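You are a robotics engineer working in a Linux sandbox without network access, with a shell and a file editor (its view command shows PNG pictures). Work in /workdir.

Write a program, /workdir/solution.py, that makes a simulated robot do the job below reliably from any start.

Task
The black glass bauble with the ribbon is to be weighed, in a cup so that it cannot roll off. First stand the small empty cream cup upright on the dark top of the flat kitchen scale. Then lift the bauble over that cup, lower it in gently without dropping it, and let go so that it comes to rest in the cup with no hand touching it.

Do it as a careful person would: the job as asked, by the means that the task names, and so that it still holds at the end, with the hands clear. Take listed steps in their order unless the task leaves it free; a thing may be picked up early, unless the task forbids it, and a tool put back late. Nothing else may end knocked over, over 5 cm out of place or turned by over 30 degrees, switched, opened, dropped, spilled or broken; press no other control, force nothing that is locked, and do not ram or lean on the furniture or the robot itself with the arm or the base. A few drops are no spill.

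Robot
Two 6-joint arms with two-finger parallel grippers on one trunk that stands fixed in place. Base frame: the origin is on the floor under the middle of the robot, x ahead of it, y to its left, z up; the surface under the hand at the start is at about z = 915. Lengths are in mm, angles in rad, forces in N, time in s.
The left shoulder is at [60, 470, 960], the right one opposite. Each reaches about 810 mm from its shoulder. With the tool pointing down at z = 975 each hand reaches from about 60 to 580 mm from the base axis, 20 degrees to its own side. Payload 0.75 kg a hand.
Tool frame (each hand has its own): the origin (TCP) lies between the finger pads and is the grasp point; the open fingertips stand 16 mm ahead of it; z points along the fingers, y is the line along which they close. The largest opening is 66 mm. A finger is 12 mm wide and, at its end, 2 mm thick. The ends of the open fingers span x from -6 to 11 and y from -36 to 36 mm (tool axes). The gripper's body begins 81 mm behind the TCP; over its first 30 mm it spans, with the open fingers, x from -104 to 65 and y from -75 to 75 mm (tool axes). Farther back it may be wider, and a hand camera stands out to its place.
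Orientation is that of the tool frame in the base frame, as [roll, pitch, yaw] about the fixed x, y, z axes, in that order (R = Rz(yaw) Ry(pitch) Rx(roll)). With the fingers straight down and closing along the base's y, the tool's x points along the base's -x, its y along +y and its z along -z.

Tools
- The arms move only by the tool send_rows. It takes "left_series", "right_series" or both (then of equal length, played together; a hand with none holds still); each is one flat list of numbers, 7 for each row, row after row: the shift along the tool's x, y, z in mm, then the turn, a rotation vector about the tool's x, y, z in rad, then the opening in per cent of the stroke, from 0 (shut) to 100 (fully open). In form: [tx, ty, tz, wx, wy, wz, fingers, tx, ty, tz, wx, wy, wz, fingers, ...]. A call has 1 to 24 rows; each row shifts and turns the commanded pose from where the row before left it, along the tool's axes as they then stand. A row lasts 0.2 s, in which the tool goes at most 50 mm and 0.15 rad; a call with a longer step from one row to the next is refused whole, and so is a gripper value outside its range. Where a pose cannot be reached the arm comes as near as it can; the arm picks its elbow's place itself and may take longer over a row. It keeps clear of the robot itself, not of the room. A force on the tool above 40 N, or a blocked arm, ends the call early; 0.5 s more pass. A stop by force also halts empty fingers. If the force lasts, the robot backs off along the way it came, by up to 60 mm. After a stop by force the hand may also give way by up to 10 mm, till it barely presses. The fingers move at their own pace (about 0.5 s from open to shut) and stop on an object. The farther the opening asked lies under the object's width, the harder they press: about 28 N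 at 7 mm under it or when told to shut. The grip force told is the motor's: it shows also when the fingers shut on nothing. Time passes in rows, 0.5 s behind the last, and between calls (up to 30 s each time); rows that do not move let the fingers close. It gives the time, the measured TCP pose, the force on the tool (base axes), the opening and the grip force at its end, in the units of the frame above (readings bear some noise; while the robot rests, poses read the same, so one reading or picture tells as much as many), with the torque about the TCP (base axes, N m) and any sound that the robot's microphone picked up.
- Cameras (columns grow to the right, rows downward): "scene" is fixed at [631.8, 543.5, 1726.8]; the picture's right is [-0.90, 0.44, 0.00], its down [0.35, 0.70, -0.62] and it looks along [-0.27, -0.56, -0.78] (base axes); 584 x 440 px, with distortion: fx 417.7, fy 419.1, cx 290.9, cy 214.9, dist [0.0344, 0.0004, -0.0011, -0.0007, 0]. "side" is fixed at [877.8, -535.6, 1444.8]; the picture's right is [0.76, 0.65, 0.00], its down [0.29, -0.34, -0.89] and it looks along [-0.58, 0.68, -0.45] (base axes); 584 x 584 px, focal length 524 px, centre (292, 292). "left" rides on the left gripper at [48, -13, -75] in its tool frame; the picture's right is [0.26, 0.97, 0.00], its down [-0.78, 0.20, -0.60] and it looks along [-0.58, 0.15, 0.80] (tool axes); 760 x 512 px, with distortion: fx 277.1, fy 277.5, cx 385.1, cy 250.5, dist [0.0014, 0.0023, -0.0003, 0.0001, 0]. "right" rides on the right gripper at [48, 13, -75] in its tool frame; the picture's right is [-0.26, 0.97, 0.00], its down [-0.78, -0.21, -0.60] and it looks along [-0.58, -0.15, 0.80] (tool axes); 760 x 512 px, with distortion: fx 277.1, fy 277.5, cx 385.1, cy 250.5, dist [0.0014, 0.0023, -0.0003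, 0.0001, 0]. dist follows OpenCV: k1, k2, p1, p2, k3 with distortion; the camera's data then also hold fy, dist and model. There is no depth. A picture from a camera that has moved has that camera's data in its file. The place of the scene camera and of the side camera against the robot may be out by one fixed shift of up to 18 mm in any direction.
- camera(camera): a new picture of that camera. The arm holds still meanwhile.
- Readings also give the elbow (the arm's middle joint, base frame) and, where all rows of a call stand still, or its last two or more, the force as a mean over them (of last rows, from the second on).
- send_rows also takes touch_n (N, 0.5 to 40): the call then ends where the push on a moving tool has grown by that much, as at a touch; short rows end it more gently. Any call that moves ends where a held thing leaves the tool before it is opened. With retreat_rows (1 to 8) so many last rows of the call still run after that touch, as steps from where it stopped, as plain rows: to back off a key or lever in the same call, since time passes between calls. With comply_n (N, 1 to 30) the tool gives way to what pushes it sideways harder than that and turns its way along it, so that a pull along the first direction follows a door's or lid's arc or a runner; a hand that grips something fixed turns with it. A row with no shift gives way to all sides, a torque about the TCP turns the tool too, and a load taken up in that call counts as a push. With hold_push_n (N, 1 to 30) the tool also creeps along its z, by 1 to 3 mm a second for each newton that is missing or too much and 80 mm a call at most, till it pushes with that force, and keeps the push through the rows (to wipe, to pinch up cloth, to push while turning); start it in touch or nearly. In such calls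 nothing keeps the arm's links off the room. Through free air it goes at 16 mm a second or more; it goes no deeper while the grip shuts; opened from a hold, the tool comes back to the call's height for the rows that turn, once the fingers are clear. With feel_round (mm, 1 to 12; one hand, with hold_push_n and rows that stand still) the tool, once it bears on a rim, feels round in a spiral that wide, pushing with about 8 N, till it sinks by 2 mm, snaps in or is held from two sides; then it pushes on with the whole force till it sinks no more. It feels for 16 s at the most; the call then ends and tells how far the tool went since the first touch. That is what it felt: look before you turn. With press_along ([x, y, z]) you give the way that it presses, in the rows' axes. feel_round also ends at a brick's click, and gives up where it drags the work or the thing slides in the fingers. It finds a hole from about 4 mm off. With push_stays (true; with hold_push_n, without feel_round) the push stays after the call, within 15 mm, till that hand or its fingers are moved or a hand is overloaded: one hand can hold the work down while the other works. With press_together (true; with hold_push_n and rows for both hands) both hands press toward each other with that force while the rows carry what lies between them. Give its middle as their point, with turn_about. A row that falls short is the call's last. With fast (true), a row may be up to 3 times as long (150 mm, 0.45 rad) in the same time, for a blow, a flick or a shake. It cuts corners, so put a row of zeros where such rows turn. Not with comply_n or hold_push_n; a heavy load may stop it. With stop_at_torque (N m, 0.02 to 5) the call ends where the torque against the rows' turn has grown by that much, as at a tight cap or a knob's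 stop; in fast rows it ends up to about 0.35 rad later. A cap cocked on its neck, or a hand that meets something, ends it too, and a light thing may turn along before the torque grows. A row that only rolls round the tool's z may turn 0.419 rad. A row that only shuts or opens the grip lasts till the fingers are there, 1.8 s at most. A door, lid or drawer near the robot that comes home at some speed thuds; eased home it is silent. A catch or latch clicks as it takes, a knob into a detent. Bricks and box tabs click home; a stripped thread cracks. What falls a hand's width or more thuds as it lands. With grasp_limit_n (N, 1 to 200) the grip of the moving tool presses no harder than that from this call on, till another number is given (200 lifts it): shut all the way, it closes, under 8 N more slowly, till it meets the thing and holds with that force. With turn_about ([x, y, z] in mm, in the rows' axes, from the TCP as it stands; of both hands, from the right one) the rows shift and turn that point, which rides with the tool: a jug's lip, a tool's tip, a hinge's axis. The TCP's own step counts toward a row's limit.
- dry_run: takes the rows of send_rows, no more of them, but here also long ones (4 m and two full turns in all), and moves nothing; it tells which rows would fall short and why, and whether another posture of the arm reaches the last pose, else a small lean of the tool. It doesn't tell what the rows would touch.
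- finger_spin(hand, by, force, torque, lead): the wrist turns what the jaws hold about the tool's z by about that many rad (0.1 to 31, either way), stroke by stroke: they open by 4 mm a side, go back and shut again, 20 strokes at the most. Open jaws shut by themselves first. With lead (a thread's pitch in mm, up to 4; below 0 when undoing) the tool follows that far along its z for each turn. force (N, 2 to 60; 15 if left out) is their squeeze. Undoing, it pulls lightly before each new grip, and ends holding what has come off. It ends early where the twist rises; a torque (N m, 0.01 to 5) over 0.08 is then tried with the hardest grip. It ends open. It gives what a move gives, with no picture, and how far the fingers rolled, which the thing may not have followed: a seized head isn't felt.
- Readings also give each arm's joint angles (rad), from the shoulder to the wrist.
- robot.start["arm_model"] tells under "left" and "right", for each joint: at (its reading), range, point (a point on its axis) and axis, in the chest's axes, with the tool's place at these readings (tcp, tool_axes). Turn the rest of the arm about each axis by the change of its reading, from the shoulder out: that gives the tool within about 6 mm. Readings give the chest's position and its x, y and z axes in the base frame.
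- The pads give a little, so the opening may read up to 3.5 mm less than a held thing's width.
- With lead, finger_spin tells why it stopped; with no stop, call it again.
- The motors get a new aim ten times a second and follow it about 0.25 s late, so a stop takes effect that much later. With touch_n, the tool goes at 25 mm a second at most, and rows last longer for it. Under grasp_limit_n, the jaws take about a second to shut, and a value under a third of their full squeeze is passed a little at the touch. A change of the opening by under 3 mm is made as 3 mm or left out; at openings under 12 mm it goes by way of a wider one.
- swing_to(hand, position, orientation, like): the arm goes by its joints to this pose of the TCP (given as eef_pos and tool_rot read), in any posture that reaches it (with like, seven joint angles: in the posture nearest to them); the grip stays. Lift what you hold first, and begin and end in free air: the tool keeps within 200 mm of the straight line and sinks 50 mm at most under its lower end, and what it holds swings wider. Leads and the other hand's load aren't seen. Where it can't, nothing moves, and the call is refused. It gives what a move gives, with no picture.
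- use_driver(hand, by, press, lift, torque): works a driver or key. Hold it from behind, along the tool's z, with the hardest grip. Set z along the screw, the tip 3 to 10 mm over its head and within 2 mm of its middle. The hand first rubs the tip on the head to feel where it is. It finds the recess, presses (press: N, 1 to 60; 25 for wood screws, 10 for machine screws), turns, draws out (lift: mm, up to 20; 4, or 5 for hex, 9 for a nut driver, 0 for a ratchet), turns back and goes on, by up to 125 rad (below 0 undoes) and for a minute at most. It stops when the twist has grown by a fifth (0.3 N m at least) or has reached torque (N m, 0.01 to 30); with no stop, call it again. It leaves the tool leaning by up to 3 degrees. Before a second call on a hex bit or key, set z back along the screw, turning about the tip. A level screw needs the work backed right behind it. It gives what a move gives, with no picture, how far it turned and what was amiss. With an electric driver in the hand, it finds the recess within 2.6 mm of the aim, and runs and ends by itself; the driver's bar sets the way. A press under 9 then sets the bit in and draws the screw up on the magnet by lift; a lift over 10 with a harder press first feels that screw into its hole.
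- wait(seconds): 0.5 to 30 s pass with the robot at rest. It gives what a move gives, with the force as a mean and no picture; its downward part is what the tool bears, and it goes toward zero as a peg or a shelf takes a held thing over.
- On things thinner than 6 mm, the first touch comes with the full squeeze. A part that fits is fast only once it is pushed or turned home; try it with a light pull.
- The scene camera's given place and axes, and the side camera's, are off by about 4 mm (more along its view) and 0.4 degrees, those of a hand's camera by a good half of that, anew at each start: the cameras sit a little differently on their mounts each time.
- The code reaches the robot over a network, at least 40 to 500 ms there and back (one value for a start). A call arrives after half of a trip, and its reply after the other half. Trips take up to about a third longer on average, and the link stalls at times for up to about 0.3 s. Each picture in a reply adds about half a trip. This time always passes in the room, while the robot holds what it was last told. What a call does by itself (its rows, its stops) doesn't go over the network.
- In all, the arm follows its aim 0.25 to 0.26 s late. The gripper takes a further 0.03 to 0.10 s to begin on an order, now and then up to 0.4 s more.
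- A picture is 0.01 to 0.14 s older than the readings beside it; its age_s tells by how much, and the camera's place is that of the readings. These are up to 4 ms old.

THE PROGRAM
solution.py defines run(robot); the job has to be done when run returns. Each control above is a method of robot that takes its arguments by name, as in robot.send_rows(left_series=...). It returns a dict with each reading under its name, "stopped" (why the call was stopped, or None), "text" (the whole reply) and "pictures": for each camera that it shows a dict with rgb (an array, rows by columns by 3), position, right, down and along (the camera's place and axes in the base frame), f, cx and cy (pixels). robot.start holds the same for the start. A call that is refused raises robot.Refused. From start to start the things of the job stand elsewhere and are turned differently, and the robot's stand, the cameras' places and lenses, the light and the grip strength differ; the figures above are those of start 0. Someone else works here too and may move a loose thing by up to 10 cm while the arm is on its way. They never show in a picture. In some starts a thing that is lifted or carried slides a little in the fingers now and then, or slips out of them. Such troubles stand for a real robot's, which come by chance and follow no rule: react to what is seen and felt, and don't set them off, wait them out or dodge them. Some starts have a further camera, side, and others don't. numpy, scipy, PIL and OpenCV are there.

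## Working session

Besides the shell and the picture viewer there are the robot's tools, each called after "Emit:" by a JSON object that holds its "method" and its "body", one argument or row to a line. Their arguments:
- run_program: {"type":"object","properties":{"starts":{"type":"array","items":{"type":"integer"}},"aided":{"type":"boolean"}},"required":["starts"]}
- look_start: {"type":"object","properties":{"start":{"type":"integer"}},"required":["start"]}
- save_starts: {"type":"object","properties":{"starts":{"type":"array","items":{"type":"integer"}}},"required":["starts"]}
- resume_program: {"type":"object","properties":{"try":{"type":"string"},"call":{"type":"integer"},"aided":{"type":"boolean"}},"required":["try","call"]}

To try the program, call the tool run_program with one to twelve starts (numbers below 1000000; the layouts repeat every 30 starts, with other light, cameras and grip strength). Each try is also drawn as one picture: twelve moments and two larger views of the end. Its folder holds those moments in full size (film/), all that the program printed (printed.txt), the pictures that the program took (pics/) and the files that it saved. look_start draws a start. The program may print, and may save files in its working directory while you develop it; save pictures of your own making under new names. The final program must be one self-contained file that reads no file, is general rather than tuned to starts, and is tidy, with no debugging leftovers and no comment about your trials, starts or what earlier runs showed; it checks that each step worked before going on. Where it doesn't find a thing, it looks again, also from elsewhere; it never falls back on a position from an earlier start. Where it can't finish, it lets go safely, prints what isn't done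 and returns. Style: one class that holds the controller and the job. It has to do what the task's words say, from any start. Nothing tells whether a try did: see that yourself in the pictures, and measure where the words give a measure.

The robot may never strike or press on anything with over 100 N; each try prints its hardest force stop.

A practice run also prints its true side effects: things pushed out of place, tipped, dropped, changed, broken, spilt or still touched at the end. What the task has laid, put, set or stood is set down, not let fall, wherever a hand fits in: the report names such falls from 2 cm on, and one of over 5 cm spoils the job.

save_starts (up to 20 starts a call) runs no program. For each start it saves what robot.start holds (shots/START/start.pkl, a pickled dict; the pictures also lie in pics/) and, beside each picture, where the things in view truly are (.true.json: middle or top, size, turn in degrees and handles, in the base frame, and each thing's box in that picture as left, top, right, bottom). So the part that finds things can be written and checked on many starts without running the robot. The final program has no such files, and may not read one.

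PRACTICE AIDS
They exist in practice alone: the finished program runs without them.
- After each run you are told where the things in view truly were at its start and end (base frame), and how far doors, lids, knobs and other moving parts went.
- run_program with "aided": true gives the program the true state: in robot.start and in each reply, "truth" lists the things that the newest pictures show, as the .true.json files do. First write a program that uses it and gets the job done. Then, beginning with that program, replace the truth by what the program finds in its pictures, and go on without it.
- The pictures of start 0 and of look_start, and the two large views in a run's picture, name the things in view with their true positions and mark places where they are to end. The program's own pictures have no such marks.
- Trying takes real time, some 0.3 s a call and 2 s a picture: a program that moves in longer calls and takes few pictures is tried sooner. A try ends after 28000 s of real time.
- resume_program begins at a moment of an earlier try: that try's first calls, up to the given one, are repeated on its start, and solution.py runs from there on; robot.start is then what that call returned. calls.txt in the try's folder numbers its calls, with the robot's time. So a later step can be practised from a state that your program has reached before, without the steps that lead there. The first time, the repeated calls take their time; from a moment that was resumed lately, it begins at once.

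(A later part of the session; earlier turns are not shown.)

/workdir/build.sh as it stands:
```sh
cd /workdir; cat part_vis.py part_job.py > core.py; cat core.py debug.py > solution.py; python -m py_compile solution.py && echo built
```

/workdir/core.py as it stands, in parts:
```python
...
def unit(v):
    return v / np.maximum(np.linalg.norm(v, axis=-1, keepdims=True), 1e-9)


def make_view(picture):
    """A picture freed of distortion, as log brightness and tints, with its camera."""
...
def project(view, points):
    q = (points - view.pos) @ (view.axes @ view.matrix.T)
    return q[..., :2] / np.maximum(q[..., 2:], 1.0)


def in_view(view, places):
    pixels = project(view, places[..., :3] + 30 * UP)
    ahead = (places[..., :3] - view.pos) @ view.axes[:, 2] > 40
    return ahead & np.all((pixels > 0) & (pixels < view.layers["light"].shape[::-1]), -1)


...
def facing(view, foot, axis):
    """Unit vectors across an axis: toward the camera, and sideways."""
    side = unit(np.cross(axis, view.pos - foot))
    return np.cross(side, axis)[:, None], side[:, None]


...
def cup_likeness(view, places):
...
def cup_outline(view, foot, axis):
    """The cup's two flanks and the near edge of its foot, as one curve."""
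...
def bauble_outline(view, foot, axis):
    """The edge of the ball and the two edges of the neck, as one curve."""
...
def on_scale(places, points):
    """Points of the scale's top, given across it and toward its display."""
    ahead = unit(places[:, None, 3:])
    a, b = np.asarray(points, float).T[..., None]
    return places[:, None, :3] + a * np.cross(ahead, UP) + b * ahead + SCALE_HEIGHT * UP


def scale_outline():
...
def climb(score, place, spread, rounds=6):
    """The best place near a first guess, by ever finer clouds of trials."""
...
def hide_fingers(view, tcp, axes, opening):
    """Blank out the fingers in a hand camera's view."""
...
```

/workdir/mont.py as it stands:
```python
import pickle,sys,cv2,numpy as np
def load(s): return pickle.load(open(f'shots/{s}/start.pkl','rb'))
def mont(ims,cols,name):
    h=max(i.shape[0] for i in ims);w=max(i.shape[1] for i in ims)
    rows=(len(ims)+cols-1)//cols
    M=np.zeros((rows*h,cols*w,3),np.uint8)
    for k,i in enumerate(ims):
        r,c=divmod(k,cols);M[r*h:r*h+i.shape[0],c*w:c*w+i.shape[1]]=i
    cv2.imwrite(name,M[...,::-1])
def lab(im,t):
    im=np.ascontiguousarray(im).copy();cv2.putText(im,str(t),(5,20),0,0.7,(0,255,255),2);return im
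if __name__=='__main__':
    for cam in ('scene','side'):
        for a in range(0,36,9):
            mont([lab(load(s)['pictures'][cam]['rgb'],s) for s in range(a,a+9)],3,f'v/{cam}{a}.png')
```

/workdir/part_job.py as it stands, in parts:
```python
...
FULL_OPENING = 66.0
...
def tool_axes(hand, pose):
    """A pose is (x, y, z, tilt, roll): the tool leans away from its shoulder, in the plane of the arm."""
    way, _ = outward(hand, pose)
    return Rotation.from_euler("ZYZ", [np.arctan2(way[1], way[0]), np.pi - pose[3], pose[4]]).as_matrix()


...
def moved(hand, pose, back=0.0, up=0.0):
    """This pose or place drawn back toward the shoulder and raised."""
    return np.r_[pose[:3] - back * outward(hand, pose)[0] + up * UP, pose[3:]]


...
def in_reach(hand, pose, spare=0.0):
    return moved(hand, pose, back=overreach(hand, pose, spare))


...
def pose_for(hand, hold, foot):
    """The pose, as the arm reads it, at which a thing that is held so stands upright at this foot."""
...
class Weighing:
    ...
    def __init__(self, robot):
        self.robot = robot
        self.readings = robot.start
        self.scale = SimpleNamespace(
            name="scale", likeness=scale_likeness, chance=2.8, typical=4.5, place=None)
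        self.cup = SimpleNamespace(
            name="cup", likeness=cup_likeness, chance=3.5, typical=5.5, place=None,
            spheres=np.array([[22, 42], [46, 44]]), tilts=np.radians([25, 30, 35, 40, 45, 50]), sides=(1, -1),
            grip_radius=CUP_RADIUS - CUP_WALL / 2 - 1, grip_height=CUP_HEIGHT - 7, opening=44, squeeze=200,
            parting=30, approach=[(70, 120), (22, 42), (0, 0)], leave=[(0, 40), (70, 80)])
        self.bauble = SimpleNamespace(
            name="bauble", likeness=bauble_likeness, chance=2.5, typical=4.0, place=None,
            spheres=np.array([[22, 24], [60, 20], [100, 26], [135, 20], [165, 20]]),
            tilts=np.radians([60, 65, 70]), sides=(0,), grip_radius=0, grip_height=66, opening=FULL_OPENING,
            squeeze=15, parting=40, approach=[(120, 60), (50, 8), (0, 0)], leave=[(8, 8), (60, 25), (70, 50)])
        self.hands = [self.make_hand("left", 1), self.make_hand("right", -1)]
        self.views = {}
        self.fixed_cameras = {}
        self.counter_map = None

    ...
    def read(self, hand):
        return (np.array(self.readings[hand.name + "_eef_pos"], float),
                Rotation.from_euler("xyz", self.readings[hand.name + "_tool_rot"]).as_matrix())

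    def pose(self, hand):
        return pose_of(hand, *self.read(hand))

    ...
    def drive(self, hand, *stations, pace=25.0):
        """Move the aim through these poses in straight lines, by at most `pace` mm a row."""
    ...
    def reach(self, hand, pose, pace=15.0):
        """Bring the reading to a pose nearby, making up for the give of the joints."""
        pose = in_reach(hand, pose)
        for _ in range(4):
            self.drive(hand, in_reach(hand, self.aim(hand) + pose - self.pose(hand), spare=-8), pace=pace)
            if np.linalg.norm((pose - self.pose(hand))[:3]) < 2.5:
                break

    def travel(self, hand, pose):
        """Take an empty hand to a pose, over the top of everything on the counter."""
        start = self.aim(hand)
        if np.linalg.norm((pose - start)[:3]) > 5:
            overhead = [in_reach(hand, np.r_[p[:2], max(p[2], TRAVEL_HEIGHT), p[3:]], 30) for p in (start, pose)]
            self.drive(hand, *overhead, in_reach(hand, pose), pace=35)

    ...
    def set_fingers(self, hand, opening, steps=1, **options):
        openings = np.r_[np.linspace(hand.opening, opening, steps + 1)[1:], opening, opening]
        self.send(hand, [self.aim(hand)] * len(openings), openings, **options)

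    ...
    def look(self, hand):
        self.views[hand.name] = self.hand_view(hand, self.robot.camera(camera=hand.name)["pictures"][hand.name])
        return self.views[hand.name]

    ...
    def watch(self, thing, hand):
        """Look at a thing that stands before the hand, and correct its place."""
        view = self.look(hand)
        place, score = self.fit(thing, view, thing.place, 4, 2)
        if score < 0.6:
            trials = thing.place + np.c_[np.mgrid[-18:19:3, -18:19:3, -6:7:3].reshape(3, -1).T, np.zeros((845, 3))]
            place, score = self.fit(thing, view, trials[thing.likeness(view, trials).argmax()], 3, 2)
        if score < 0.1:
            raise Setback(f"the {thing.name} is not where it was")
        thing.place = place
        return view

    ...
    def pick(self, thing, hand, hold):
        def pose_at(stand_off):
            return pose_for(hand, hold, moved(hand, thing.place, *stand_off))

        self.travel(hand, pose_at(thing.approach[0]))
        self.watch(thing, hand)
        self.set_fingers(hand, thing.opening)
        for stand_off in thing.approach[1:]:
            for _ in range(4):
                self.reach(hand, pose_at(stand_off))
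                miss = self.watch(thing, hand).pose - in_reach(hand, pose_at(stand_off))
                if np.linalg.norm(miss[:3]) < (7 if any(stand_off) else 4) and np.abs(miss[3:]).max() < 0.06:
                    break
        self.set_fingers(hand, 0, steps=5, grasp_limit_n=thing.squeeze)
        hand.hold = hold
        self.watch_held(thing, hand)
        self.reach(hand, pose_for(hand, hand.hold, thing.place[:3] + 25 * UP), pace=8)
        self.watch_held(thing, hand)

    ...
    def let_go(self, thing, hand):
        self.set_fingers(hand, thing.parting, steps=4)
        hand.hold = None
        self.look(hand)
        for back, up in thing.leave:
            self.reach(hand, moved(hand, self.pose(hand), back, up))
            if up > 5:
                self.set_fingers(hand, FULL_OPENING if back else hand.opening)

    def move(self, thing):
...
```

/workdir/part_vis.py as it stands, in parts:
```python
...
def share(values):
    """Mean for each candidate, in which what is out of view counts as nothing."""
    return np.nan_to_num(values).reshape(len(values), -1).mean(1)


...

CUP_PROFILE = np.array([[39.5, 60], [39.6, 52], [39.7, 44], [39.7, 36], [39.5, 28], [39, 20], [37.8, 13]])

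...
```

```bash
cd /workdir && wc -l core.py && cat > rl.py <<'E'
# load a logged run: views of every hand look, with overlays
import pickle,json,glob,cv2,numpy as np,sys,os
from core import *
from mont import mont,lab
np.set_printoptions(precision=2,suppress=True,linewidth=200)
def load_run(d):
    log,ev,M,fixed,hands=pickle.load(open(f'runs/{d}/log.pkl','rb'))
    return SimpleNamespace(d=d,log=log,ev=ev,M=M.astype(np.float32),fixed=fixed,hands={h['name']:SimpleNamespace(**h) for h in hands})
def picture(R,n,cam):
    p=dict(R.log[n][2]['pictures'][cam]);p['rgb']=cv2.imread(f'runs/{R.d}/pics/{n:03d}_{cam}.png')[...,::-1].copy();return p
def view_of(R,e):
    p=picture(R,e['n'],e['hand']);v=make_view(p);v.pos,v.axes,v.tcp,v.tool,v.rgb=e['pos'],e['axes'],e['tcp'],e['tool'],p['rgb']
    hide_fingers(v,v.tcp,v.tool,e['opening']);return v
def true(R,n,key):
    for t in R.log[n][2].get('truth',[]):
        if t['name']==key:return t
def draw(im,v,curve,col):
    for u in project(v,curve).reshape(-1,2):
        if np.abs(u).max()<3000:cv2.circle(im,tuple(np.round(u*4).astype(int)),5,col,-1,cv2.LINE_AA,2)
def overlay(v,name,place,im=None,col=(0,255,0)):
    im=v.rgb.copy() if im is None else im;f,a=place[None,:3],unit(place[None,3:])
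    if name=='cup':
        draw(im,v,cup_outline(v,f,a),col);fr,sd=facing(v,f,a);t=np.linspace(0,6.28,40)[:,None]
        draw(im,v,f+66*a+37.7*(np.cos(t)*fr[0]+np.sin(t)*sd[0]),col)
    elif name=='bauble':draw(im,v,bauble_outline(v,f,a),col)
    else:draw(im,v,on_scale(place[None],scale_outline()),col)
    return im
def held_place(e):return np.r_[e['tcp']+e['tool']@e['hold'][:3],e['tool']@e['hold'][3:]]
def sheet(R,evs,name='v/a.png',cols=3,k=0.75):
    ims=[]
    for e in evs:
        v=view_of(R,e);im=(255*(v.rgb/255.)**0.75).astype(np.uint8)
        held=None if e['hold'] is None else 'cup' if abs(e['hold'][1])>20 else 'bauble'
        for n,p in e['places'].items():
            if n==held:overlay(v,n,held_place(e),im,(255,0,0))
            elif p is not None and in_view(v,p):overlay(v,n,p,im)
        ims.append(lab(cv2.resize(im[::-1,::-1],None,fx=k,fy=k,interpolation=cv2.INTER_AREA),f"{e['n']}"))
    if name:mont(ims,cols,name)
    return ims
if __name__=='__main__':
    ims=[]
    for a in sys.argv[1:]:
        d,_,ns=a.partition(':');R=load_run(d);ns=[int(x) for x in ns.split(',')] if ns else None
        ims+=sheet(R,[e for e in R.ev if ns is None or e['n'] in ns],None,k=0.75)
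    if len(ims)>9:ims=[cv2.resize(i,None,fx=2/3,fy=2/3,interpolation=cv2.INTER_AREA) for i in ims]
    mont(ims,2 if len(ims)<=4 else 3 if len(ims)<=9 else 4,'v/a.png')
E
ls runs/006_start2/pics | head -20; python rl.py 006_start2 006_start10
```

```text
834 core.py
000_left.json
000_left.png
000_right.json
000_right.png
000_scene.json
000_scene.png
000_side.json
000_side.png
004_right.json
004_right.png
011_right.json
011_right.png
016_right.json
016_right.png[ WARN:0@0.793] global loadsave.cpp:275 findDecoder imread_('runs/006_start2/pics/003_right.png'): can't open/read file: check file path/integrity
Traceback (most recent call last):
  File "/workdir/rl.py", line 44, in <module>
    ims+=sheet(R,[e for e in R.ev if ns is None or e['n'] in ns],None,k=0.75)
         ~~~~~^^^^^^^^^^^^^^^^^^^^^^^^^^^^^^^^^^^^^^^^^^^^^^^^^^^^^^^^^^^^^^^
  File "/workdir/rl.py", line 32, in sheet
    v=view_of(R,e);im=(255*(v.rgb/255.)**0.75).astype(np.uint8)
  File "/workdir/rl.py", line 12, in view_of
    p=picture(R,e['n'],e['hand']);v=make_view(p);v.pos,v.axes,v.tcp,v.tool,v.rgb=e['pos'],e['axes'],e['tcp'],e['tool'],p['rgb']
  File "/workdir/rl.py", line 10, in picture
    p=dict(R.log[n][2]['pictures'][cam]);p['rgb']=cv2.imread(f'runs/{R.d}/pics/{n:03d}_{cam}.png')[...,::-1].copy();return p
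                                                  ~~~~~~~~~~~~~~~~~~~~~~~~~~~~~~~~~~~~~~~~~~~~~~~~^^^^^^^^^^
TypeError: 'NoneType' object is not subscriptable
```

View /workdir/v/a.png

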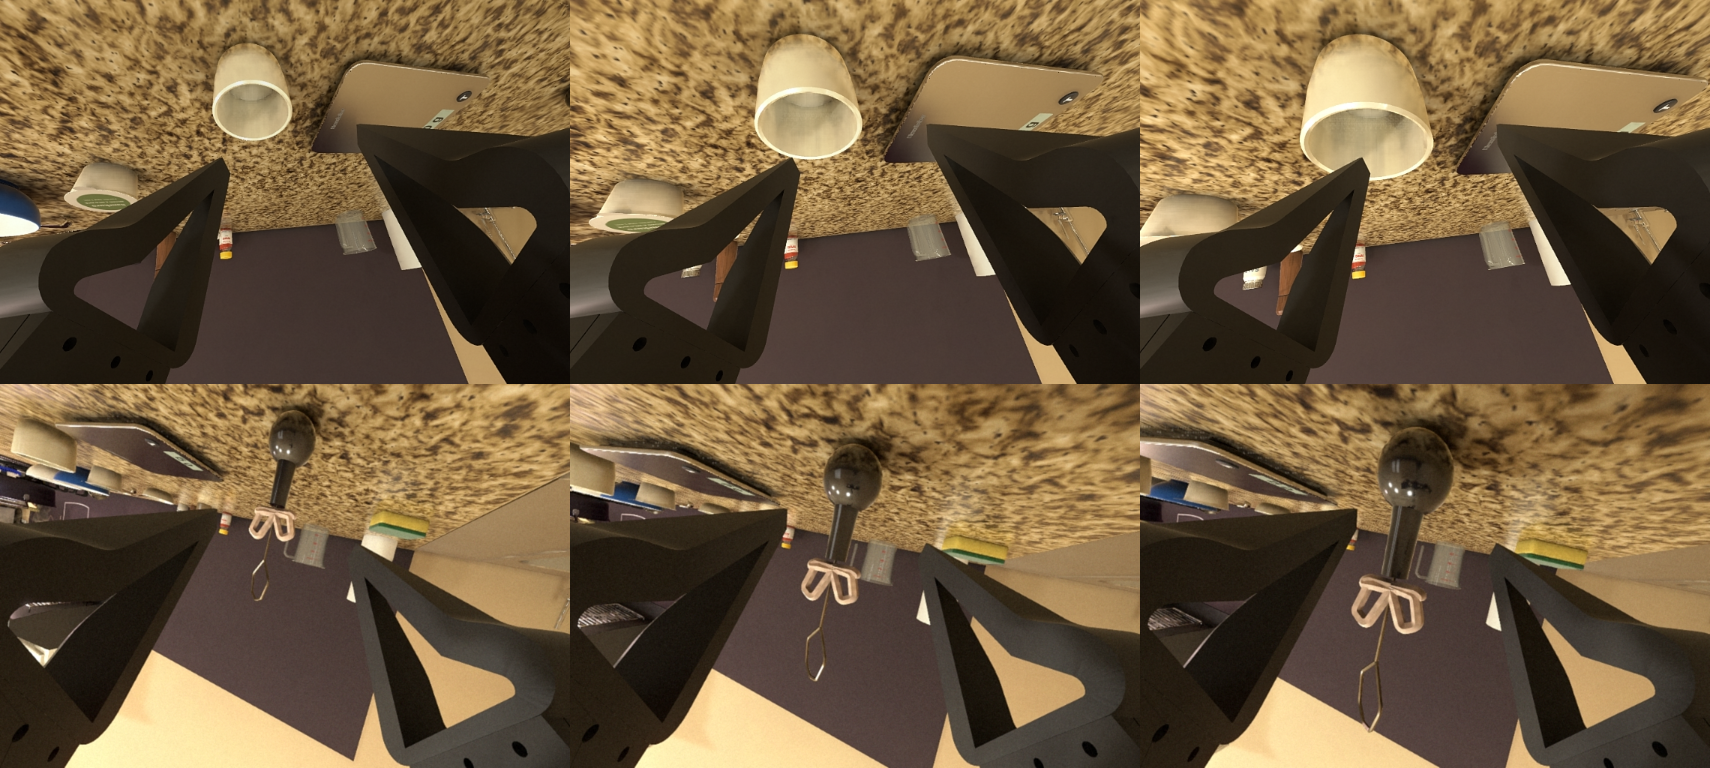

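```bash
cd /workdir && python - <<'E'
s=open('rl.py').read()
s=s.replace('''p['rgb']=cv2.imread(f'runs/{R.d}/pics/{n:03d}_{cam}.png')''','''k=sum(cam in l[2]['pictures'] for l in R.log[:n]);p['rgb']=cv2.imread(sorted(glob.glob(f'runs/{R.d}/pics/*_{cam}.png'))[k])''')
open('rl.py','w').write(s)
E
python rl.py 006_start2 006_start10
```

```text
(no output)
```

View /workdir/v/a.png

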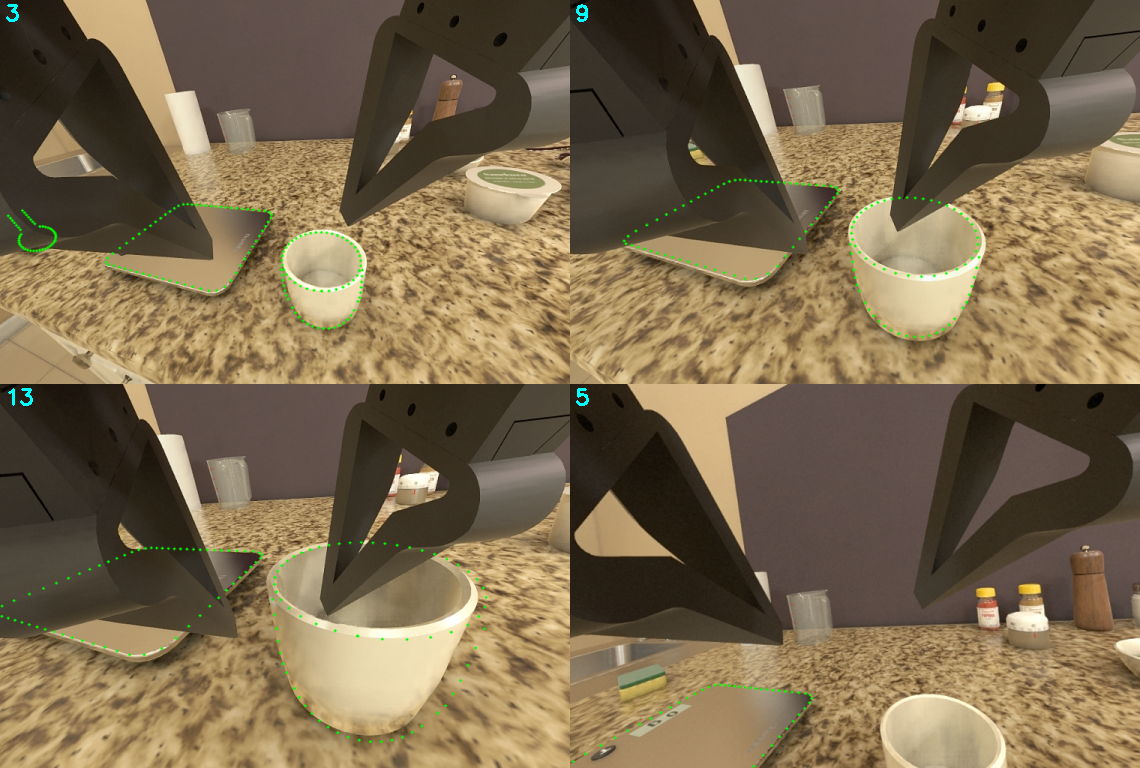

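```bash
cd /workdir && cat > t18.py <<'E'
from rl import *
import core
def share2(values):
    v=values.reshape(len(values),-1);return np.nansum(v,1)/np.maximum(np.isfinite(v).sum(1),.6*v.shape[1])
core.share=share2
R=load_run('006_start2');ims=[]
for e in R.ev[1:3]:
    v=view_of(R,e);p,q=climb(lambda P:cup_likeness(v,P),e['places']['cup'],[3,3,3,0,0,0],10);print(p,q)
    p2,q=climb(lambda P:cup_likeness(v,P),p,[2,2,2,.03,.03,0],10);print(p2,q)
    im=overlay(v,'cup',p);im[np.isnan(v.layers['light']),2]=120
    ims.append(cv2.resize(im[::-1,::-1][130:512,280:700],None,fx=2,fy=2,interpolation=cv2.INTER_CUBIC))
mont(ims,2,'v/a.png')
E
python t18.py
```

```text
[ 460.53 -268.39  915.97    0.      0.      1.  ] 5.363060311072441
[ 461.33 -266.62  916.3    -0.01   -0.03    1.  ] 5.506949008906274
[ 463.23 -266.94  915.08    0.      0.      1.  ] 4.8228363281662725
[ 465.   -265.27  915.49   -0.02   -0.02    1.  ] 4.97059099206503
```

View /workdir/v/a.png

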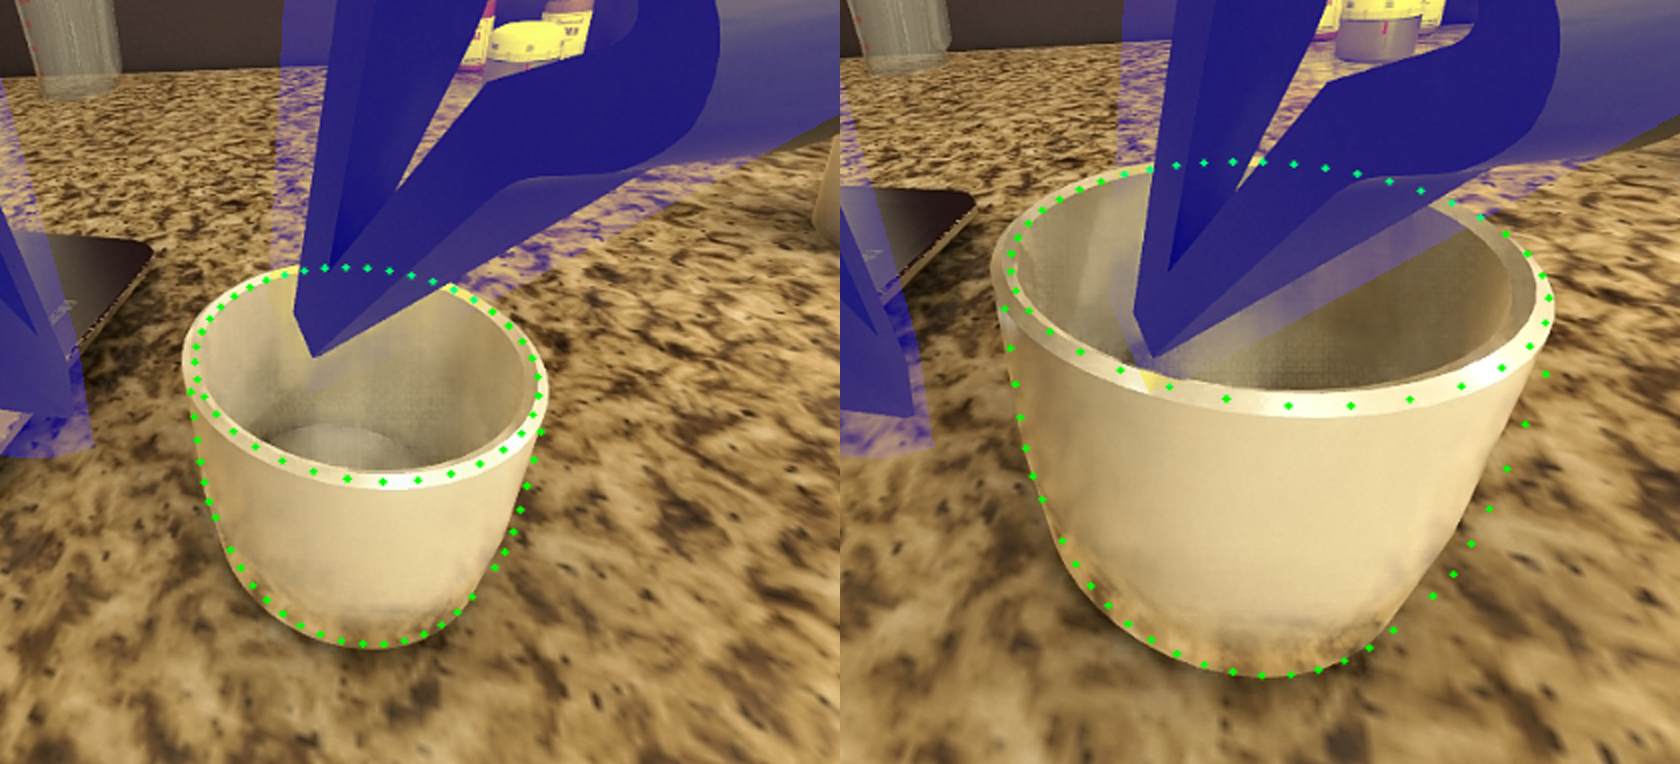

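```bash
cd /workdir && python - <<'E'
s=open('part_vis.py').read()
s=s.replace('''    """Mean for each candidate, in which what is out of view counts as nothing."""
    return np.nan_to_num(values).reshape(len(values), -1).mean(1)''','''    """Mean for each candidate over what is in view; it fades where much is out of view."""
    values = values.reshape(len(values), -1)
    return np.nansum(values, 1) / np.maximum(np.isfinite(values).sum(1), 0.7 * values.shape[1])''')
s=s.replace("[[39.5, 60], [39.6, 52], [39.7, 44], [39.7, 36], [39.5, 28], [39, 20], [37.8, 13]]","[[39, 60], [38.8, 52], [38.6, 44], [38.5, 36], [38.2, 28], [37.8, 20], [36.8, 13]]")
open('part_vis.py','w').write(s)
s=open('part_job.py').read()
s=s.replace(", approach=[(70, 120), (22, 42), (0, 0)], leave=[(0, 40), (70, 80)])",")")
s=s.replace(", approach=[(120, 60), (50, 8), (0, 0)], leave=[(8, 8), (60, 25), (70, 50)])",")")
s=s.replace('''        def pose_at(stand_off):
            return pose_for(hand, hold, moved(hand, thing.place, *stand_off))

        self.travel(hand, pose_at(thing.approach[0]))''','''        def pose_at(stand_off):
            return pose_for(hand, hold + [0, 0, stand_off, 0, 0, 0], thing.place)

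        self.travel(hand, pose_at(145))''')
s=s.replace("for stand_off in thing.approach[1:]:","for stand_off in (58, 0):").replace("7 if any(stand_off) else 4","7 if stand_off else 4")
s=s.replace('''        for back, up in thing.leave:
            self.reach(hand, moved(hand, self.pose(hand), back, up))
            if up > 5:
                self.set_fingers(hand, FULL_OPENING if back else hand.opening)
''','''        pose = self.pose(hand)
        back = np.r_[-tool_axes(hand, pose)[:, 2], 0, 0]
        self.reach(hand, moved(hand, pose, up=6) + 12 * back)
        self.set_fingers(hand, thing.opening)
        self.look(hand)
        self.drive(hand, in_reach(hand, moved(hand, pose, up=16) + 145 * back), pace=15)
        self.set_fingers(hand, FULL_OPENING)
''')
s=s.replace("if score < 0.1:","if score < -1:")
open('part_job.py','w').write(s)
E
sh build.sh
```

```text
built
```

Emit:
{"method": "run_program", "body": {
  "starts": [2,10],
  "aided": true
}}

```text
start 2: the program ran to its end; ended at 192 s after 133 calls; force stops 0; side effects: white cup was dragged, not carried; picture: runs/007_start2/film.png
truly, at the start (base frame, mm): tasting cup middle [464.0, -268.0, 948.0], turned 158.0 degrees; kitchen scale pan top [510.0, -68.0, 933.0], turned 180.0 degrees; glass bauble middle [432.0, 262.0, 1005.0], turned 38.0 degrees; kitchen scale middle [510.0, -50.0, 924.0], turned 180.0 degrees; kitchen scale tare button middle [455.0, 36.0, 934.0], slid to -0.0 (shut 0.0, open 2.0)
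truly, at the end (base frame, mm): tasting cup middle [407.0, -320.0, 948.0], turned 158.0 degrees; kitchen scale pan top [510.0, -68.0, 933.0], turned -180.0 degrees; glass bauble middle [479.0, 91.0, 945.0], turned 23.0 degrees; film lid middle [676.0, -500.0, 973.0], its own corners [[650.0, -464.0, 972.0], [650.0, -536.0, 972.0], [710.0, -536.0, 972.0], [710.0, -464.0, 972.0]], 100% lying open; rice cup middle [680.0, -500.0, 944.0], turned -90.0 degrees
truly, parts that move: kitchen scale tare button slides from 0 (shut) to 2 (open) mm: -0 at the start, -0 to -0 on the way, -0 at the end; linen drawer slides from 0 (shut) to 410 (open) mm: 0 at the start, 0 to 0 on the way, 0 at the end
2.4] shift [ 7.9 10.3 -4.9] tw [-1.2  1.4 -1.5] t/r [63.  1.] F [ 0.  1. -5.] w 66.0 0.1
112 look l  tcp [ 337.7  256.2 1063.9] lag [ 3.3 -2.2 -2.7] shift [ 7.4 10.9 -3.4] tw [-1.1  1.5 -1.8] t/r [62.  1.] F [ 9. -8.  2.] w 66.0 0.0
112 search bauble r 140 False [430. 175. 915.   0.   0.   1.]
112 find_again bauble False [430. 175. 915.   0.   0.   1.] [('scene', 0.08), ('side', -0.39), ('left', -0.1)]
112 search bauble r inf False [430. 175. 915.   0.   0.   1.]
117 look l  tcp [ 302.4  400.7 1171.1] lag [-1.9  1.  -1. ] shift [ 4.3 -0.3 -2.9] tw [1.9 1.8 0.9] t/r [18. -0.] F [ -7.   4. -14.] w 66.0 0.0
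117 search bauble r inf False [430. 175. 915.   0.   0.   1.]
119 look l  tcp [ 299.7  259.  1169.9] lag [-2.4  2.  -3. ] shift [ 2.2  7.  -2.1] tw [2.4 1.3 0.9] t/r [17.  0.] F [ -8.   9. -12.] w 66.0 0.1
119 search bauble r inf False [430. 175. 915.   0.   0.   1.]
121 look l  tcp [ 231.4  163.  1173. ] lag [-0.5  2.4 -3.3] shift [ 1.9 10.7  1.3] tw [2.7 1.2 0.9] t/r [17.  0.] F [ -5.  12. -12.] w 66.0 0.2
121 search bauble r inf False [430. 175. 915.   0.   0.   1.]
123 look l  tcp [ 303.1  541.6 1163. ] lag [-0.5 -3.1 -1.1] shift [  3.6  -5.3 -10.9] tw [2.  0.2 1.3] t/r [17. -0.] F [ -8.  -4. -11.] w 66.0 0.1
123 search bauble r inf False [430. 175. 915.   0.   0.   1.]
126 look r  tcp [ 297.5 -404.8 1173.3] lag [-3.8 -3.2 -0.3] shift [ 1.4 -1.6 -1.4] tw [-1.7  0.1  0.8] t/r [17.  0.] F [ -7.  -4. -13.] w 66.0 0.1
126 search bauble r inf False [430. 175. 915.   0.   0.   1.]
128 look r  tcp [ 291.2 -253.8 1177.8] lag [-6.  -5.7  1.3] shift [-2.8  1.9  1.5] tw [-1.   0.2  0.9] t/r [17.  0.] F [ -8.  -9. -11.] w 66.0 0.1
128 search bauble r inf False [430. 175. 915.   0.   0.   1.]
130 look r  tcp [ 226.1 -153.4 1173. ] lag [-4.2 -7.9  0.7] shift [ 0.4  4.5 -2.7] tw [-0.7  0.1  1.1] t/r [17.  0.] F [ -4. -12. -11.] w 66.0 0.1
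130 search bauble r inf False [430. 175. 915.   0.   0.   1.]
132 look r  tcp [ 292.  -553.7 1176.1] lag [-5.4 -3.1 -3. ] shift [-2.6 -0.6  4.1] tw [-1.2  0.7  1.2] t/r [16. -1.] F [ -8.   4. -10.] w 66.0 0.1
132 search bauble r inf False [430. 175. 915.   0.   0.   1.]
Traceback (most recent call last):
  File "solution.py", line 924, in run
    job.run()
    ~~~~~~~^^
  File "solution.py", line 830, in run
    self.find(thing)
    ~~~~~~~~~^^^^^^^
  File "solution.py", line 668, in find
    raise Setback(f"the {thing.name} is nowhere to be seen")
<run_path>.Setback: the bauble is nowhere to be seen

real 501 clock 192.1 calls 133

start 10: the program ran to its end; ended at 178 s after 120 calls; force stops 0; side effects: white cup tipped; picture: runs/007_start10/film.png
truly, at the start (base frame, mm): tasting cup middle [585.0, -244.0, 948.0], turned -83.0 degrees; kitchen scale pan top [600.0, 10.0, 933.0], turned 180.0 degrees; glass bauble middle [538.0, 250.0, 1005.0], turned -176.0 degrees; kitchen scale tare button middle [545.0, 114.0, 934.0], slid to -0.0 (shut 0.0, open 2.0); kitchen scale middle [600.0, 28.0, 924.0], turned 180.0 degrees; film lid middle [626.0, -550.0, 973.0], its own corners [[600.0, -514.0, 972.0], [600.0, -586.0, 972.0], [660.0, -586.0, 972.0], [660.0, -514.0, 972.0]], 100% lying open
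truly, at the end (base frame, mm): tasting cup middle [557.0, 136.0, 971.0], turned -12.0 degrees; kitchen scale pan top [600.0, 10.0, 933.0], turned 180.0 degrees; glass bauble middle [591.0, 194.0, 942.0], turned 113.0 degrees; film lid middle [626.0, -550.0, 973.0], its own corners [[600.0, -514.0, 972.0], [600.0, -586.0, 972.0], [660.0, -586.0, 972.0], [660.0, -514.0, 972.0]], 100% lying open; rice cup middle [630.0, -550.0, 944.0], turned -90.0 degrees
truly, parts that move: kitchen scale tare button slides from 0 (shut) to 2 (open) mm: -0 at the start, -0 to -0 on the way, -0 at the end; linen drawer slides from 0 (shut) to 410 (open) mm: 0 at the start, 0 to 0 on the way, 0 at the end; dial turns from 0 (shut) to 355 (open) degrees: 0 at the start, 0 to 0 on the way, 0 at the end
591.   10. 1012.   14.]
 93 look l  tcp [ 601.3   15.2 1052.4] lag [ 1.6 -0.1  2.7] shift [ 1.   6.9 10.7] tw [-0.3 -3.8 -2.6] t/r [56.  3.] F [ 7. -7.  6.] w 17.5 15.8
 93 watch_held hold [62.16  0.   35.   -0.87 -0.   -0.5 ] foot [600.7  15.7 981.1] axis [ 0. -0.  1.] q -0.47 true [593.   8. 973.  13.]
 96 look l  tcp [ 599.8   14.8 1017.7] lag [ 1.3 -1.2  7.5] shift [ 1.1  6.6 10.5] tw [-0.3 -3.8 -2.6] t/r [56.  2.] F [ 4. -2.  6.] w 17.5 15.7
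 96 watch_held hold [62.16  0.   35.   -0.87 -0.   -0.5 ] foot [598.9  14.8 946.3] axis [0.   0.01 1.  ] q -0.47 true [591.   8. 939.  14.]
 98 look l  tcp [ 599.8   15.4 1012.1] lag [ 1.3 -0.5  5.8] shift [ 1.1  6.5 10.7] tw [-0.3 -3.8 -2.6] t/r [56.  2.] F [ 4. -2.  7.] w 17.5 15.6
 98 watch_held hold [62.16  0.   35.   -0.87 -0.   -0.5 ] foot [598.6  15.8 940.8] axis [0.01 0.   1.  ] q -0.47 true [591.   9. 933.  14.]
100 look l  tcp [ 600.    14.7 1010. ] lag [ 1.5 -1.2  7.9] shift [ 1.1  6.5 10.4] tw [-0.3 -3.8 -2.7] t/r [56.  2.] F [ 6. -4.  6.] w 17.5 16.0
100 watch_held hold [62.16  0.   35.   -0.87 -0.   -0.5 ] foot [599.1  15.  938.7] axis [0.01 0.   1.  ] q -0.47 true [591.   8. 931.  14.]
102 look l  tcp [ 600.5   14.1 1009.9] lag [ 2.3 -1.7 11.5] shift [ 0.8  6.5 10.7] tw [-0.3 -3.8 -2.7] t/r [57.  2.] F [ 9. -8. 10.] w 17.3 15.3
102 watch_held hold [62.16  0.   35.   -0.87 -0.   -0.5 ] foot [600.1  13.9 938.6] axis [-0.    0.01  1.  ] q -0.47 true [592.   8. 931.  14.]
104 look l  tcp [ 600.8   13.7 1009.8] lag [ 2.6 -1.9 15.6] shift [ 0.9  6.2 10.5] tw [-0.3 -3.8 -2.7] t/r [57.  2.] F [ 12. -10.  12.] w 17.3 14.3
104 watch_held hold [62.16  0.   35.   -0.87 -0.   -0.5 ] foot [601.   13.  938.5] axis [-0.01  0.02  1.  ] q -0.47 true [592.   7. 931.  14.]
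106 look l  tcp [ 601.1   13.5 1009.8] lag [ 3.  -1.8 19.5] shift [ 0.7  5.9 10.6] tw [-0.3 -3.8 -2.7] t/r [58.  2.] F [ 8. -6. 12.] w 17.0 14.8
106 watch_held hold [62.16  0.   35.   -0.87 -0.   -0.5 ] foot [601.3  12.5 938.5] axis [-0.01  0.02  1.  ] q -0.47 true [592.   7. 931.  14.]
108 look l  tcp [ 599.9   12.4 1007.2] lag [ 1.7 -3.4 16.8] shift [ 0.8  6.4 10.7] tw [-0.2 -3.8 -2.6] t/r [58.  2.] F [-3.  1.  5.] w 38.6 0.1
114 look l  tcp [ 591.9   20.3 1013.4] lag [  1.9  -1.7 -24.4] shift [ 0.8  5.8 10.5] tw [-0.2 -3.8 -2.6] t/r [57.  2.] F [-3.  3. -0.] w 62.6 0.1
119 look l  tcp [ 511.3   90.9 1088.5] lag [  5.7  -2.  -13.9] shift [ 0.5  6.5 12.6] tw [-0.2 -3.8 -2.6] t/r [57.  2.] F [ 14. -12.   0.] w 66.0 0.1
real 329 clock 177.9 calls 120
```

```bash
cd /workdir && head -70 runs/007_start10/printed.txt | cut -c1-190; echo; grep -n "" runs/007_start10/printed.txt | sed -n 71,76p | cut -c1-190; python rl.py 007_start10
```

```text
  0 calibrate [(array([-0.27, -2.65,  2.83]), array([-0.25,  4.11, -0.11])), (array([1.77, 3.09, 3.56]), array([-1.73, -2.04,  0.1 ]))] ['scene', 'side', 'left', 'right']
  0 search scale r inf True [611.46  40.07 915.     0.01   1.     0.  ]
  0 search cup r inf True [ 594.41 -233.35  915.      0.      0.      1.  ]
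  0 search bauble r inf True [550.23 263.24 915.     0.     0.     1.  ]
  0 plan cup right hold [ 50.2  -36.7   39.92  -0.77  -0.    -0.64] tilt 50 spot None
  5 look r  tcp [ 485.3 -231.7 1066.9] lag [-0.2  0.5  1.7] shift [ 7.5 17.6 -3.6] tw [ 0.4  0.9 -6.6] t/r [53.  2.] F [0. 0. 6.] w 66.0 0.0
  5 watch cup [ 594.08 -235.81  916.55] q 1.20 true [ 585. -244.  915.    0.]
  9 look r  tcp [ 542.7 -217.5 1018.8] lag [-1.4 -0.2 -6.1] shift [ 7.5 20.8 -4.1] tw [ 0.4  0.9 -6.7] t/r [51.  7.] F [-15.  -5.  -4.] w 43.9 0.0
  9 watch cup [ 594.77 -235.43  915.66] q 0.76 true [ 585. -244.  915.    0.]
 12 look r  tcp [ 582.6 -200.3  979.2] lag [-2.3 -2.6 -8. ] shift [ 7.7 22.3 -5.1] tw [ 0.1  0.9 -6.9] t/r [51.  7.] F [-13.  -5.   0.] w 43.9 0.1
 12 watch cup [ 592.6  -232.78  911.84] q -0.74 true [ 585. -244.  915.    0.]
 15 look r  tcp [ 579.5 -199.2  975.3] lag [ 3.2 -1.8 -5.9] shift [ 7.  21.5 -4.7] tw [-0.4  0.9 -6.8] t/r [51.  7.] F [9. 2. 4.] w 43.9 0.2
 15 watch cup [ 594.94 -236.03  916.25] q -0.32 true [ 585. -244.  915.    0.]
 20 look r  tcp [ 582.9 -202.   979.8] lag [  0.3  -2.7 -23.8] shift [ 7.5 22.2 -4.5] tw [ 0.1  0.9 -6.9] t/r [51.  7.] F [ 6.  2. -4.] w 43.9 0.1
 20 watch cup [ 590.9  -232.47  913.02] q -0.58 true [ 584. -244.  915.    0.]
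 23 look r  tcp [ 576.5 -198.1  978.1] lag [  2.6  -1.2 -21.8] shift [ 7.2 22.3 -4.8] tw [ 0.   0.9 -6.9] t/r [51.  7.] F [17.  8. -1.] w 43.9 0.1
 23 watch cup [ 593.43 -234.82  916.06] q -0.69 true [ 584. -244.  915.    0.]
 25 look r  tcp [ 576.9 -197.7  977.7] lag [  1.4  -0.5 -20.5] shift [ 8.8 22.1 -6.5] tw [-1.   0.6 -6.9] t/r [51.  7.] F [8. 4. 0.] w 7.2 27.2
 25 watch_held hold [ 50.2  -36.7   39.92  -0.77  -0.    -0.64] foot [ 592.6 -230.4  913.3] axis [-0.01 -0.01  1.  ] q -0.69 true [ 577. -242.  913.    3.]
 28 look r  tcp [ 579.9 -202.1 1007.4] lag [ -0.1  -0.  -30.9] shift [ 8.9 21.7 -5.4] tw [ 0.6  0.7 -6.8] t/r [50.  6.] F [ 3.  2. -9.] w 7.2 27.0
 28 watch_held hold [ 50.2  -36.7   39.92  -0.77  -0.    -0.64] foot [ 594.4 -237.7  944.4] axis [-0.    0.03  1.  ] q -0.69 true [ 581. -248.  942.    4.]
 32 look r  tcp [ 502.2  -28.4 1007.8] lag [ -0.3  -3.2 -13.3] shift [ 6.2 19.9 -6.5] tw [ 1.1  0.8 -6.5] t/r [49.  7.] F [-13. -14.  -4.] w 7.0 27.1
 32 watch_held hold [ 50.2  -36.7   39.92  -0.77  -0.    -0.64] foot [524.9 -58.4 944.2] axis [0.01 0.03 1.  ] q -0.69 true [513. -70. 943.   3.]
 32 find_again scale True [611.72  39.46 915.     0.01   1.     0.  ] [('scene', 1.08), ('side', 0.61), ('right', -0.11)]
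 37 look r  tcp [ 579.6   41.2 1011.6] lag [  2.8   3.3 -45.5] shift [ 7.2 20.6 -6.4] tw [ 2.4  0.8 -5.5] t/r [50.  7.] F [ 0.  1. -8.] w 7.0 27.1
 37 watch_held hold [ 50.2  -36.7   39.92  -0.77  -0.    -0.64] foot [601.4  11.  947.8] axis [0.01 0.02 1.  ] q -0.13 true [589.  -2. 946.   3.]
 39 look r  tcp [ 578.8   42.2 1006.4] lag [  3.1   3.6 -44.8] shift [ 7.  21.7 -6.8] tw [ 2.2  0.8 -5.7] t/r [51.  7.] F [27. 27.  3.] w 7.0 26.4
 39 watch_held hold [ 50.2  -36.7   39.92  -0.77  -0.    -0.64] foot [601.7  13.1 942.5] axis [-0.  0.  1.] q -0.13 true [589.  -1. 941.   3.]
 41 look r  tcp [ 578.2   42.2 1002.2] lag [  2.9   3.5 -44.9] shift [ 6.6 21.8 -6.9] tw [ 2.1  0.8 -5.7] t/r [51.  7.] F [28. 26.  2.] w 7.0 26.9
 41 watch_held hold [ 50.2  -36.7   39.92  -0.77  -0.    -0.64] foot [601.2  13.1 938.3] axis [-0.  0.  1.] q -0.13 true [589.  -1. 937.   3.]
 43 look r  tcp [577.9  41.9 998.7] lag [  2.8   2.8 -44.3] shift [ 6.4 22.1 -6.9] tw [ 2.   0.9 -5.8] t/r [51.  7.] F [26. 25.  2.] w 7.0 27.6
 43 watch_held hold [ 50.2  -36.7   39.92  -0.77  -0.    -0.64] foot [601.2  12.9 934.8] axis [-0.01  0.    1.  ] q -0.13 true [589.  -2. 933.   3.]
 45 look r  tcp [577.9  41.4 997.3] lag [  2.8   2.8 -42.1] shift [ 6.4 21.8 -6.6] tw [ 1.9  0.9 -5.9] t/r [51.  7.] F [26. 24.  2.] w 7.0 26.9
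 45 watch_held hold [ 50.2  -36.7   39.92  -0.77  -0.    -0.64] foot [601.5  12.7 933.4] axis [-0.01 -0.    1.  ] q -0.13 true [589.  -1. 931.   3.]
 47 look r  tcp [577.6  41.2 997.3] lag [  2.5   2.7 -38.1] shift [ 6.5 21.6 -6.6] tw [ 1.8  0.9 -5.9] t/r [52.  7.] F [24. 23.  4.] w 7.0 26.8
 47 watch_held hold [ 50.2  -36.7   39.92  -0.77  -0.    -0.64] foot [601.6  12.9 933.4] axis [-0.02 -0.01  1.  ] q -0.13 true [589.  -1. 931.   4.]
 49 look r  tcp [577.2  40.9 997.4] lag [  2.2   2.4 -34. ] shift [ 6.3 21.7 -6.5] tw [ 1.7  0.9 -6. ] t/r [52.  7.] F [24. 22.  5.] w 7.0 27.7
 49 watch_held hold [ 50.2  -36.7   39.92  -0.77  -0.    -0.64] foot [601.5  12.9 933.5] axis [-0.02 -0.01  1.  ] q -0.13 true [589.  -1. 931.   4.]
 51 look r  tcp [576.8  40.2 997.5] lag [  1.8   2.6 -34. ] shift [ 6.3 20.8 -6.5] tw [ 1.6  0.9 -6. ] t/r [52.  7.] F [ 5.  6. -2.] w 30.0 0.0
 55 look r  tcp [ 569.4   32.9 1010.6] lag [  3.2   3.4 -36.2] shift [ 6.5 20.8 -6.6] tw [ 1.6  0.8 -6. ] t/r [52.  7.] F [20. 20.  3.] w 43.9 0.0
 60 look r  tcp [ 499.6  -38.6 1077.2] lag [  5.7   4.1 -25.6] shift [ 7.4 17.9 -5.2] tw [ 1.6  0.8 -6. ] t/r [50.  7.] F [15. 14.  2.] w 66.0 0.0
 60 find_again cup True [601.67  12.76 933.     0.     0.     1.  ] [('scene', 0.83), ('side', 0.99), ('right', 0.92)]
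 60 plan bauble left hold [62.16  0.   35.   -0.87 -0.   -0.5 ] tilt 60 spot None
 63 look l  tcp [ 439.6  330.1 1076.2] lag [0.8 0.1 6.6] shift [ 1.5 11.4 13.6] tw [-0.5 -3.8 -2.8] t/r [59.  4.] F [ 1. -0.  8.] w 66.0 0.2
 63 watch bauble [574.41 252.26 904.73] q 0.80 true [538. 250. 915.   0.]
 67 look l  tcp [ 532.7  269.1 1002.8] lag [-1.9  1.4  0.6] shift [ 3.6  9.3 11. ] tw [-0.1 -3.9 -2.7] t/r [56.  2.] F [-12.   5.  -3.] w 66.0 0.1
 67 watch bauble [559.9  260.17 911.08] q 0.85 true [538. 250. 915.   0.]
 70 look l  tcp [ 514.1  281.  1011.7] lag [ 2.  -2.6 -9.8] shift [ 2.9 10.6 12. ] tw [-0.1 -3.9 -2.7] t/r [56.  3.] F [15. -6. -1.] w 66.0 0.1
 70 watch bauble [558.02 259.59 911.6 ] q 1.01 true [538. 250. 915.   0.]
 73 look l  tcp [561.9 261.5 981.8] lag [-2.9 -0.1 -0.1] shift [ 3.5 13.7 11.2] tw [ 0.6 -3.7 -2.6] t/r [56.  3.] F [-13.   5.   1.] w 66.0 0.0
 73 watch bauble [549.47 265.67 918.43] q 0.94 true [538. 250. 915.   0.]
 76 look l  tcp [552.1 262.4 990.1] lag [  2.7   0.2 -11.5] shift [ 4.7 10.  10.7] tw [-0.3 -3.9 -2.7] t/r [56.  3.] F [13. -5. -5.] w 66.0 0.0
 76 watch bauble [551.16 261.8  916.71] q 1.02 true [538. 250. 915.   0.]
 78 look l  tcp [551.8 263.5 989.1] lag [  1.3  -0.2 -11.6] shift [ 5.8 11.5  9.9] tw [-0.7 -3.9 -2.7] t/r [56.  3.] F [14. -5.  1.] w 17.5 16.1
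 78 watch_held hold [62.16  0.   35.   -0.87 -0.   -0.5 ] foot [551.3 264.  917.8] axis [-0. -0.  1.] q 1.02 true [540. 256. 911.  13.]
 81 look l  tcp [ 550.   259.  1015.1] lag [ -0.4   1.4 -18.8] shift [ 3.3  9.3 11.8] tw [-0.2 -3.8 -2.7] t/r [56.  2.] F [ 1. -1. -8.] w 17.5 16.0
 81 watch_held hold [62.16  0.   35.   -0.87 -0.   -0.5 ] foot [548.6 259.  943.8] axis [0.01 0.   1.  ] q 1.02 true [540. 251. 936.  14.]
 85 look l  tcp [ 529.2   68.3 1073.5] lag [  1.5  -2.3 -21.9] shift [ 1.3  6.4 11.9] tw [-0.2 -3.8 -2.6] t/r [54.  2.] F [ -1.  -1. -10.] w 17.5 15.8
 85 watch_held hold [62.16  0.   35.   -0.87 -0.   -0.5 ] foot [ 526.1   70.3 1002.2] axis [ 0.04 -0.02  1.  ] q 1.02 true [522.  61. 993.  15.]
 85 find_again cup True [598.39  16.88 933.     0.     0.     1.  ] [('scene', 0.89), ('side', 0.92), ('left', -0.44)]
 90 look l  tcp [ 599.5   17.2 1091.8] lag [0.9 0.1 0.5] shift [ 0.1  7.4 11. ] tw [-0.2 -3.8 -2.6] t/r [56.  2.] F [-24.  21. -10.] w 17.5 15.7
 90 watch_held hold [62.16  0.   35.   -0.87 -0.   -0.5 ] foot [ 598.3   17.8 1020.5] axis [ 0.01 -0.    1.  ] q -0.47 true [ 591.   10. 1012.   14.]
 93 look l  tcp [ 601.3   15.2 1052.4] lag [ 1.6 -0.1  2.7] shift [ 1.   6.9 10.7] tw [-0.3 -3.8 -2.6] t/r [56.  3.] F [ 7. -7.  6.] w 17.5 15.8
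 93 watch_held hold [62.16  0.   35.   -0.87 -0.   -0.5 ] foot [600.7  15.7 981.1] axis [ 0. -0.  1.] q -0.47 true [593.   8. 973.  13.]
 96 look l  tcp [ 599.8   14.8 1017.7] lag [ 1.3 -1.2  7.5] shift [ 1.1  6.6 10.5] tw [-0.3 -3.8 -2.6] t/r [56.  2.] F [ 4. -2.  6.] w 17.5 15.7
 96 watch_held hold [62.16  0.   35.   -0.87 -0.   -0.5 ] foot [598.9  14.8 946.3] axis [0.   0.01 1.  ] q -0.47 true [591.   8. 939.  14.]
 98 look l  tcp [ 599.8   15.4 1012.1] lag [ 1.3 -0.5  5.8] shift [ 1.1  6.5 10.7] tw [-0.3 -3.8 -2.6] t/r [56.  2.] F [ 4. -2.  7.] w 17.5 15.6
 98 watch_held hold [62.16  0.   35.   -0.87 -0.   -0.5 ] foot [598.6  15.8 940.8] axis [0.01 0.   1.  ] q -0.47 true [591.   9. 933.  14.]
100 look l  tcp [ 600.    14.7 1010. ] lag [ 1.5 -1.2  7.9] shift [ 1.1  6.5 10.4] tw [-0.3 -3.8 -2.7] t/r [56.  2.] F [ 6. -4.  6.] w 17.5 16.0
100 watch_held hold [62.16  0.   35.   -0.87 -0.   -0.5 ] foot [599.1  15.  938.7] axis [0.01 0.   1.  ] q -0.47 true [591.   8. 931.  14.]

71:102 look l  tcp [ 600.5   14.1 1009.9] lag [ 2.3 -1.7 11.5] shift [ 0.8  6.5 10.7] tw [-0.3 -3.8 -2.7] t/r [57.  2.] F [ 9. -8. 10.] w 17.3 15.3
72:102 watch_held hold [62.16  0.   35.   -0.87 -0.   -0.5 ] foot [600.1  13.9 938.6] axis [-0.    0.01  1.  ] q -0.47 true [592.   8. 931.  14.]
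73:104 look l  tcp [ 600.8   13.7 1009.8] lag [ 2.6 -1.9 15.6] shift [ 0.9  6.2 10.5] tw [-0.3 -3.8 -2.7] t/r [57.  2.] F [ 12. -10.  12.] w 17.3 14.3
74:104 watch_held hold [62.16  0.   35.   -0.87 -0.   -0.5 ] foot [601.   13.  938.5] axis [-0.01  0.02  1.  ] q -0.47 true [592.   7. 931.  14.]
75:106 look l  tcp [ 601.1   13.5 1009.8] lag [ 3.  -1.8 19.5] shift [ 0.7  5.9 10.6] tw [-0.3 -3.8 -2.7] t/r [58.  2.] F [ 8. -6. 12.] w 17.0 14.8
76:106 watch_held hold [62.16  0.   35.   -0.87 -0.   -0.5 ] foot [601.3  12.5 938.5] axis [-0.01  0.02  1.  ] q -0.47 true [592.   7. 931.  14.]
```

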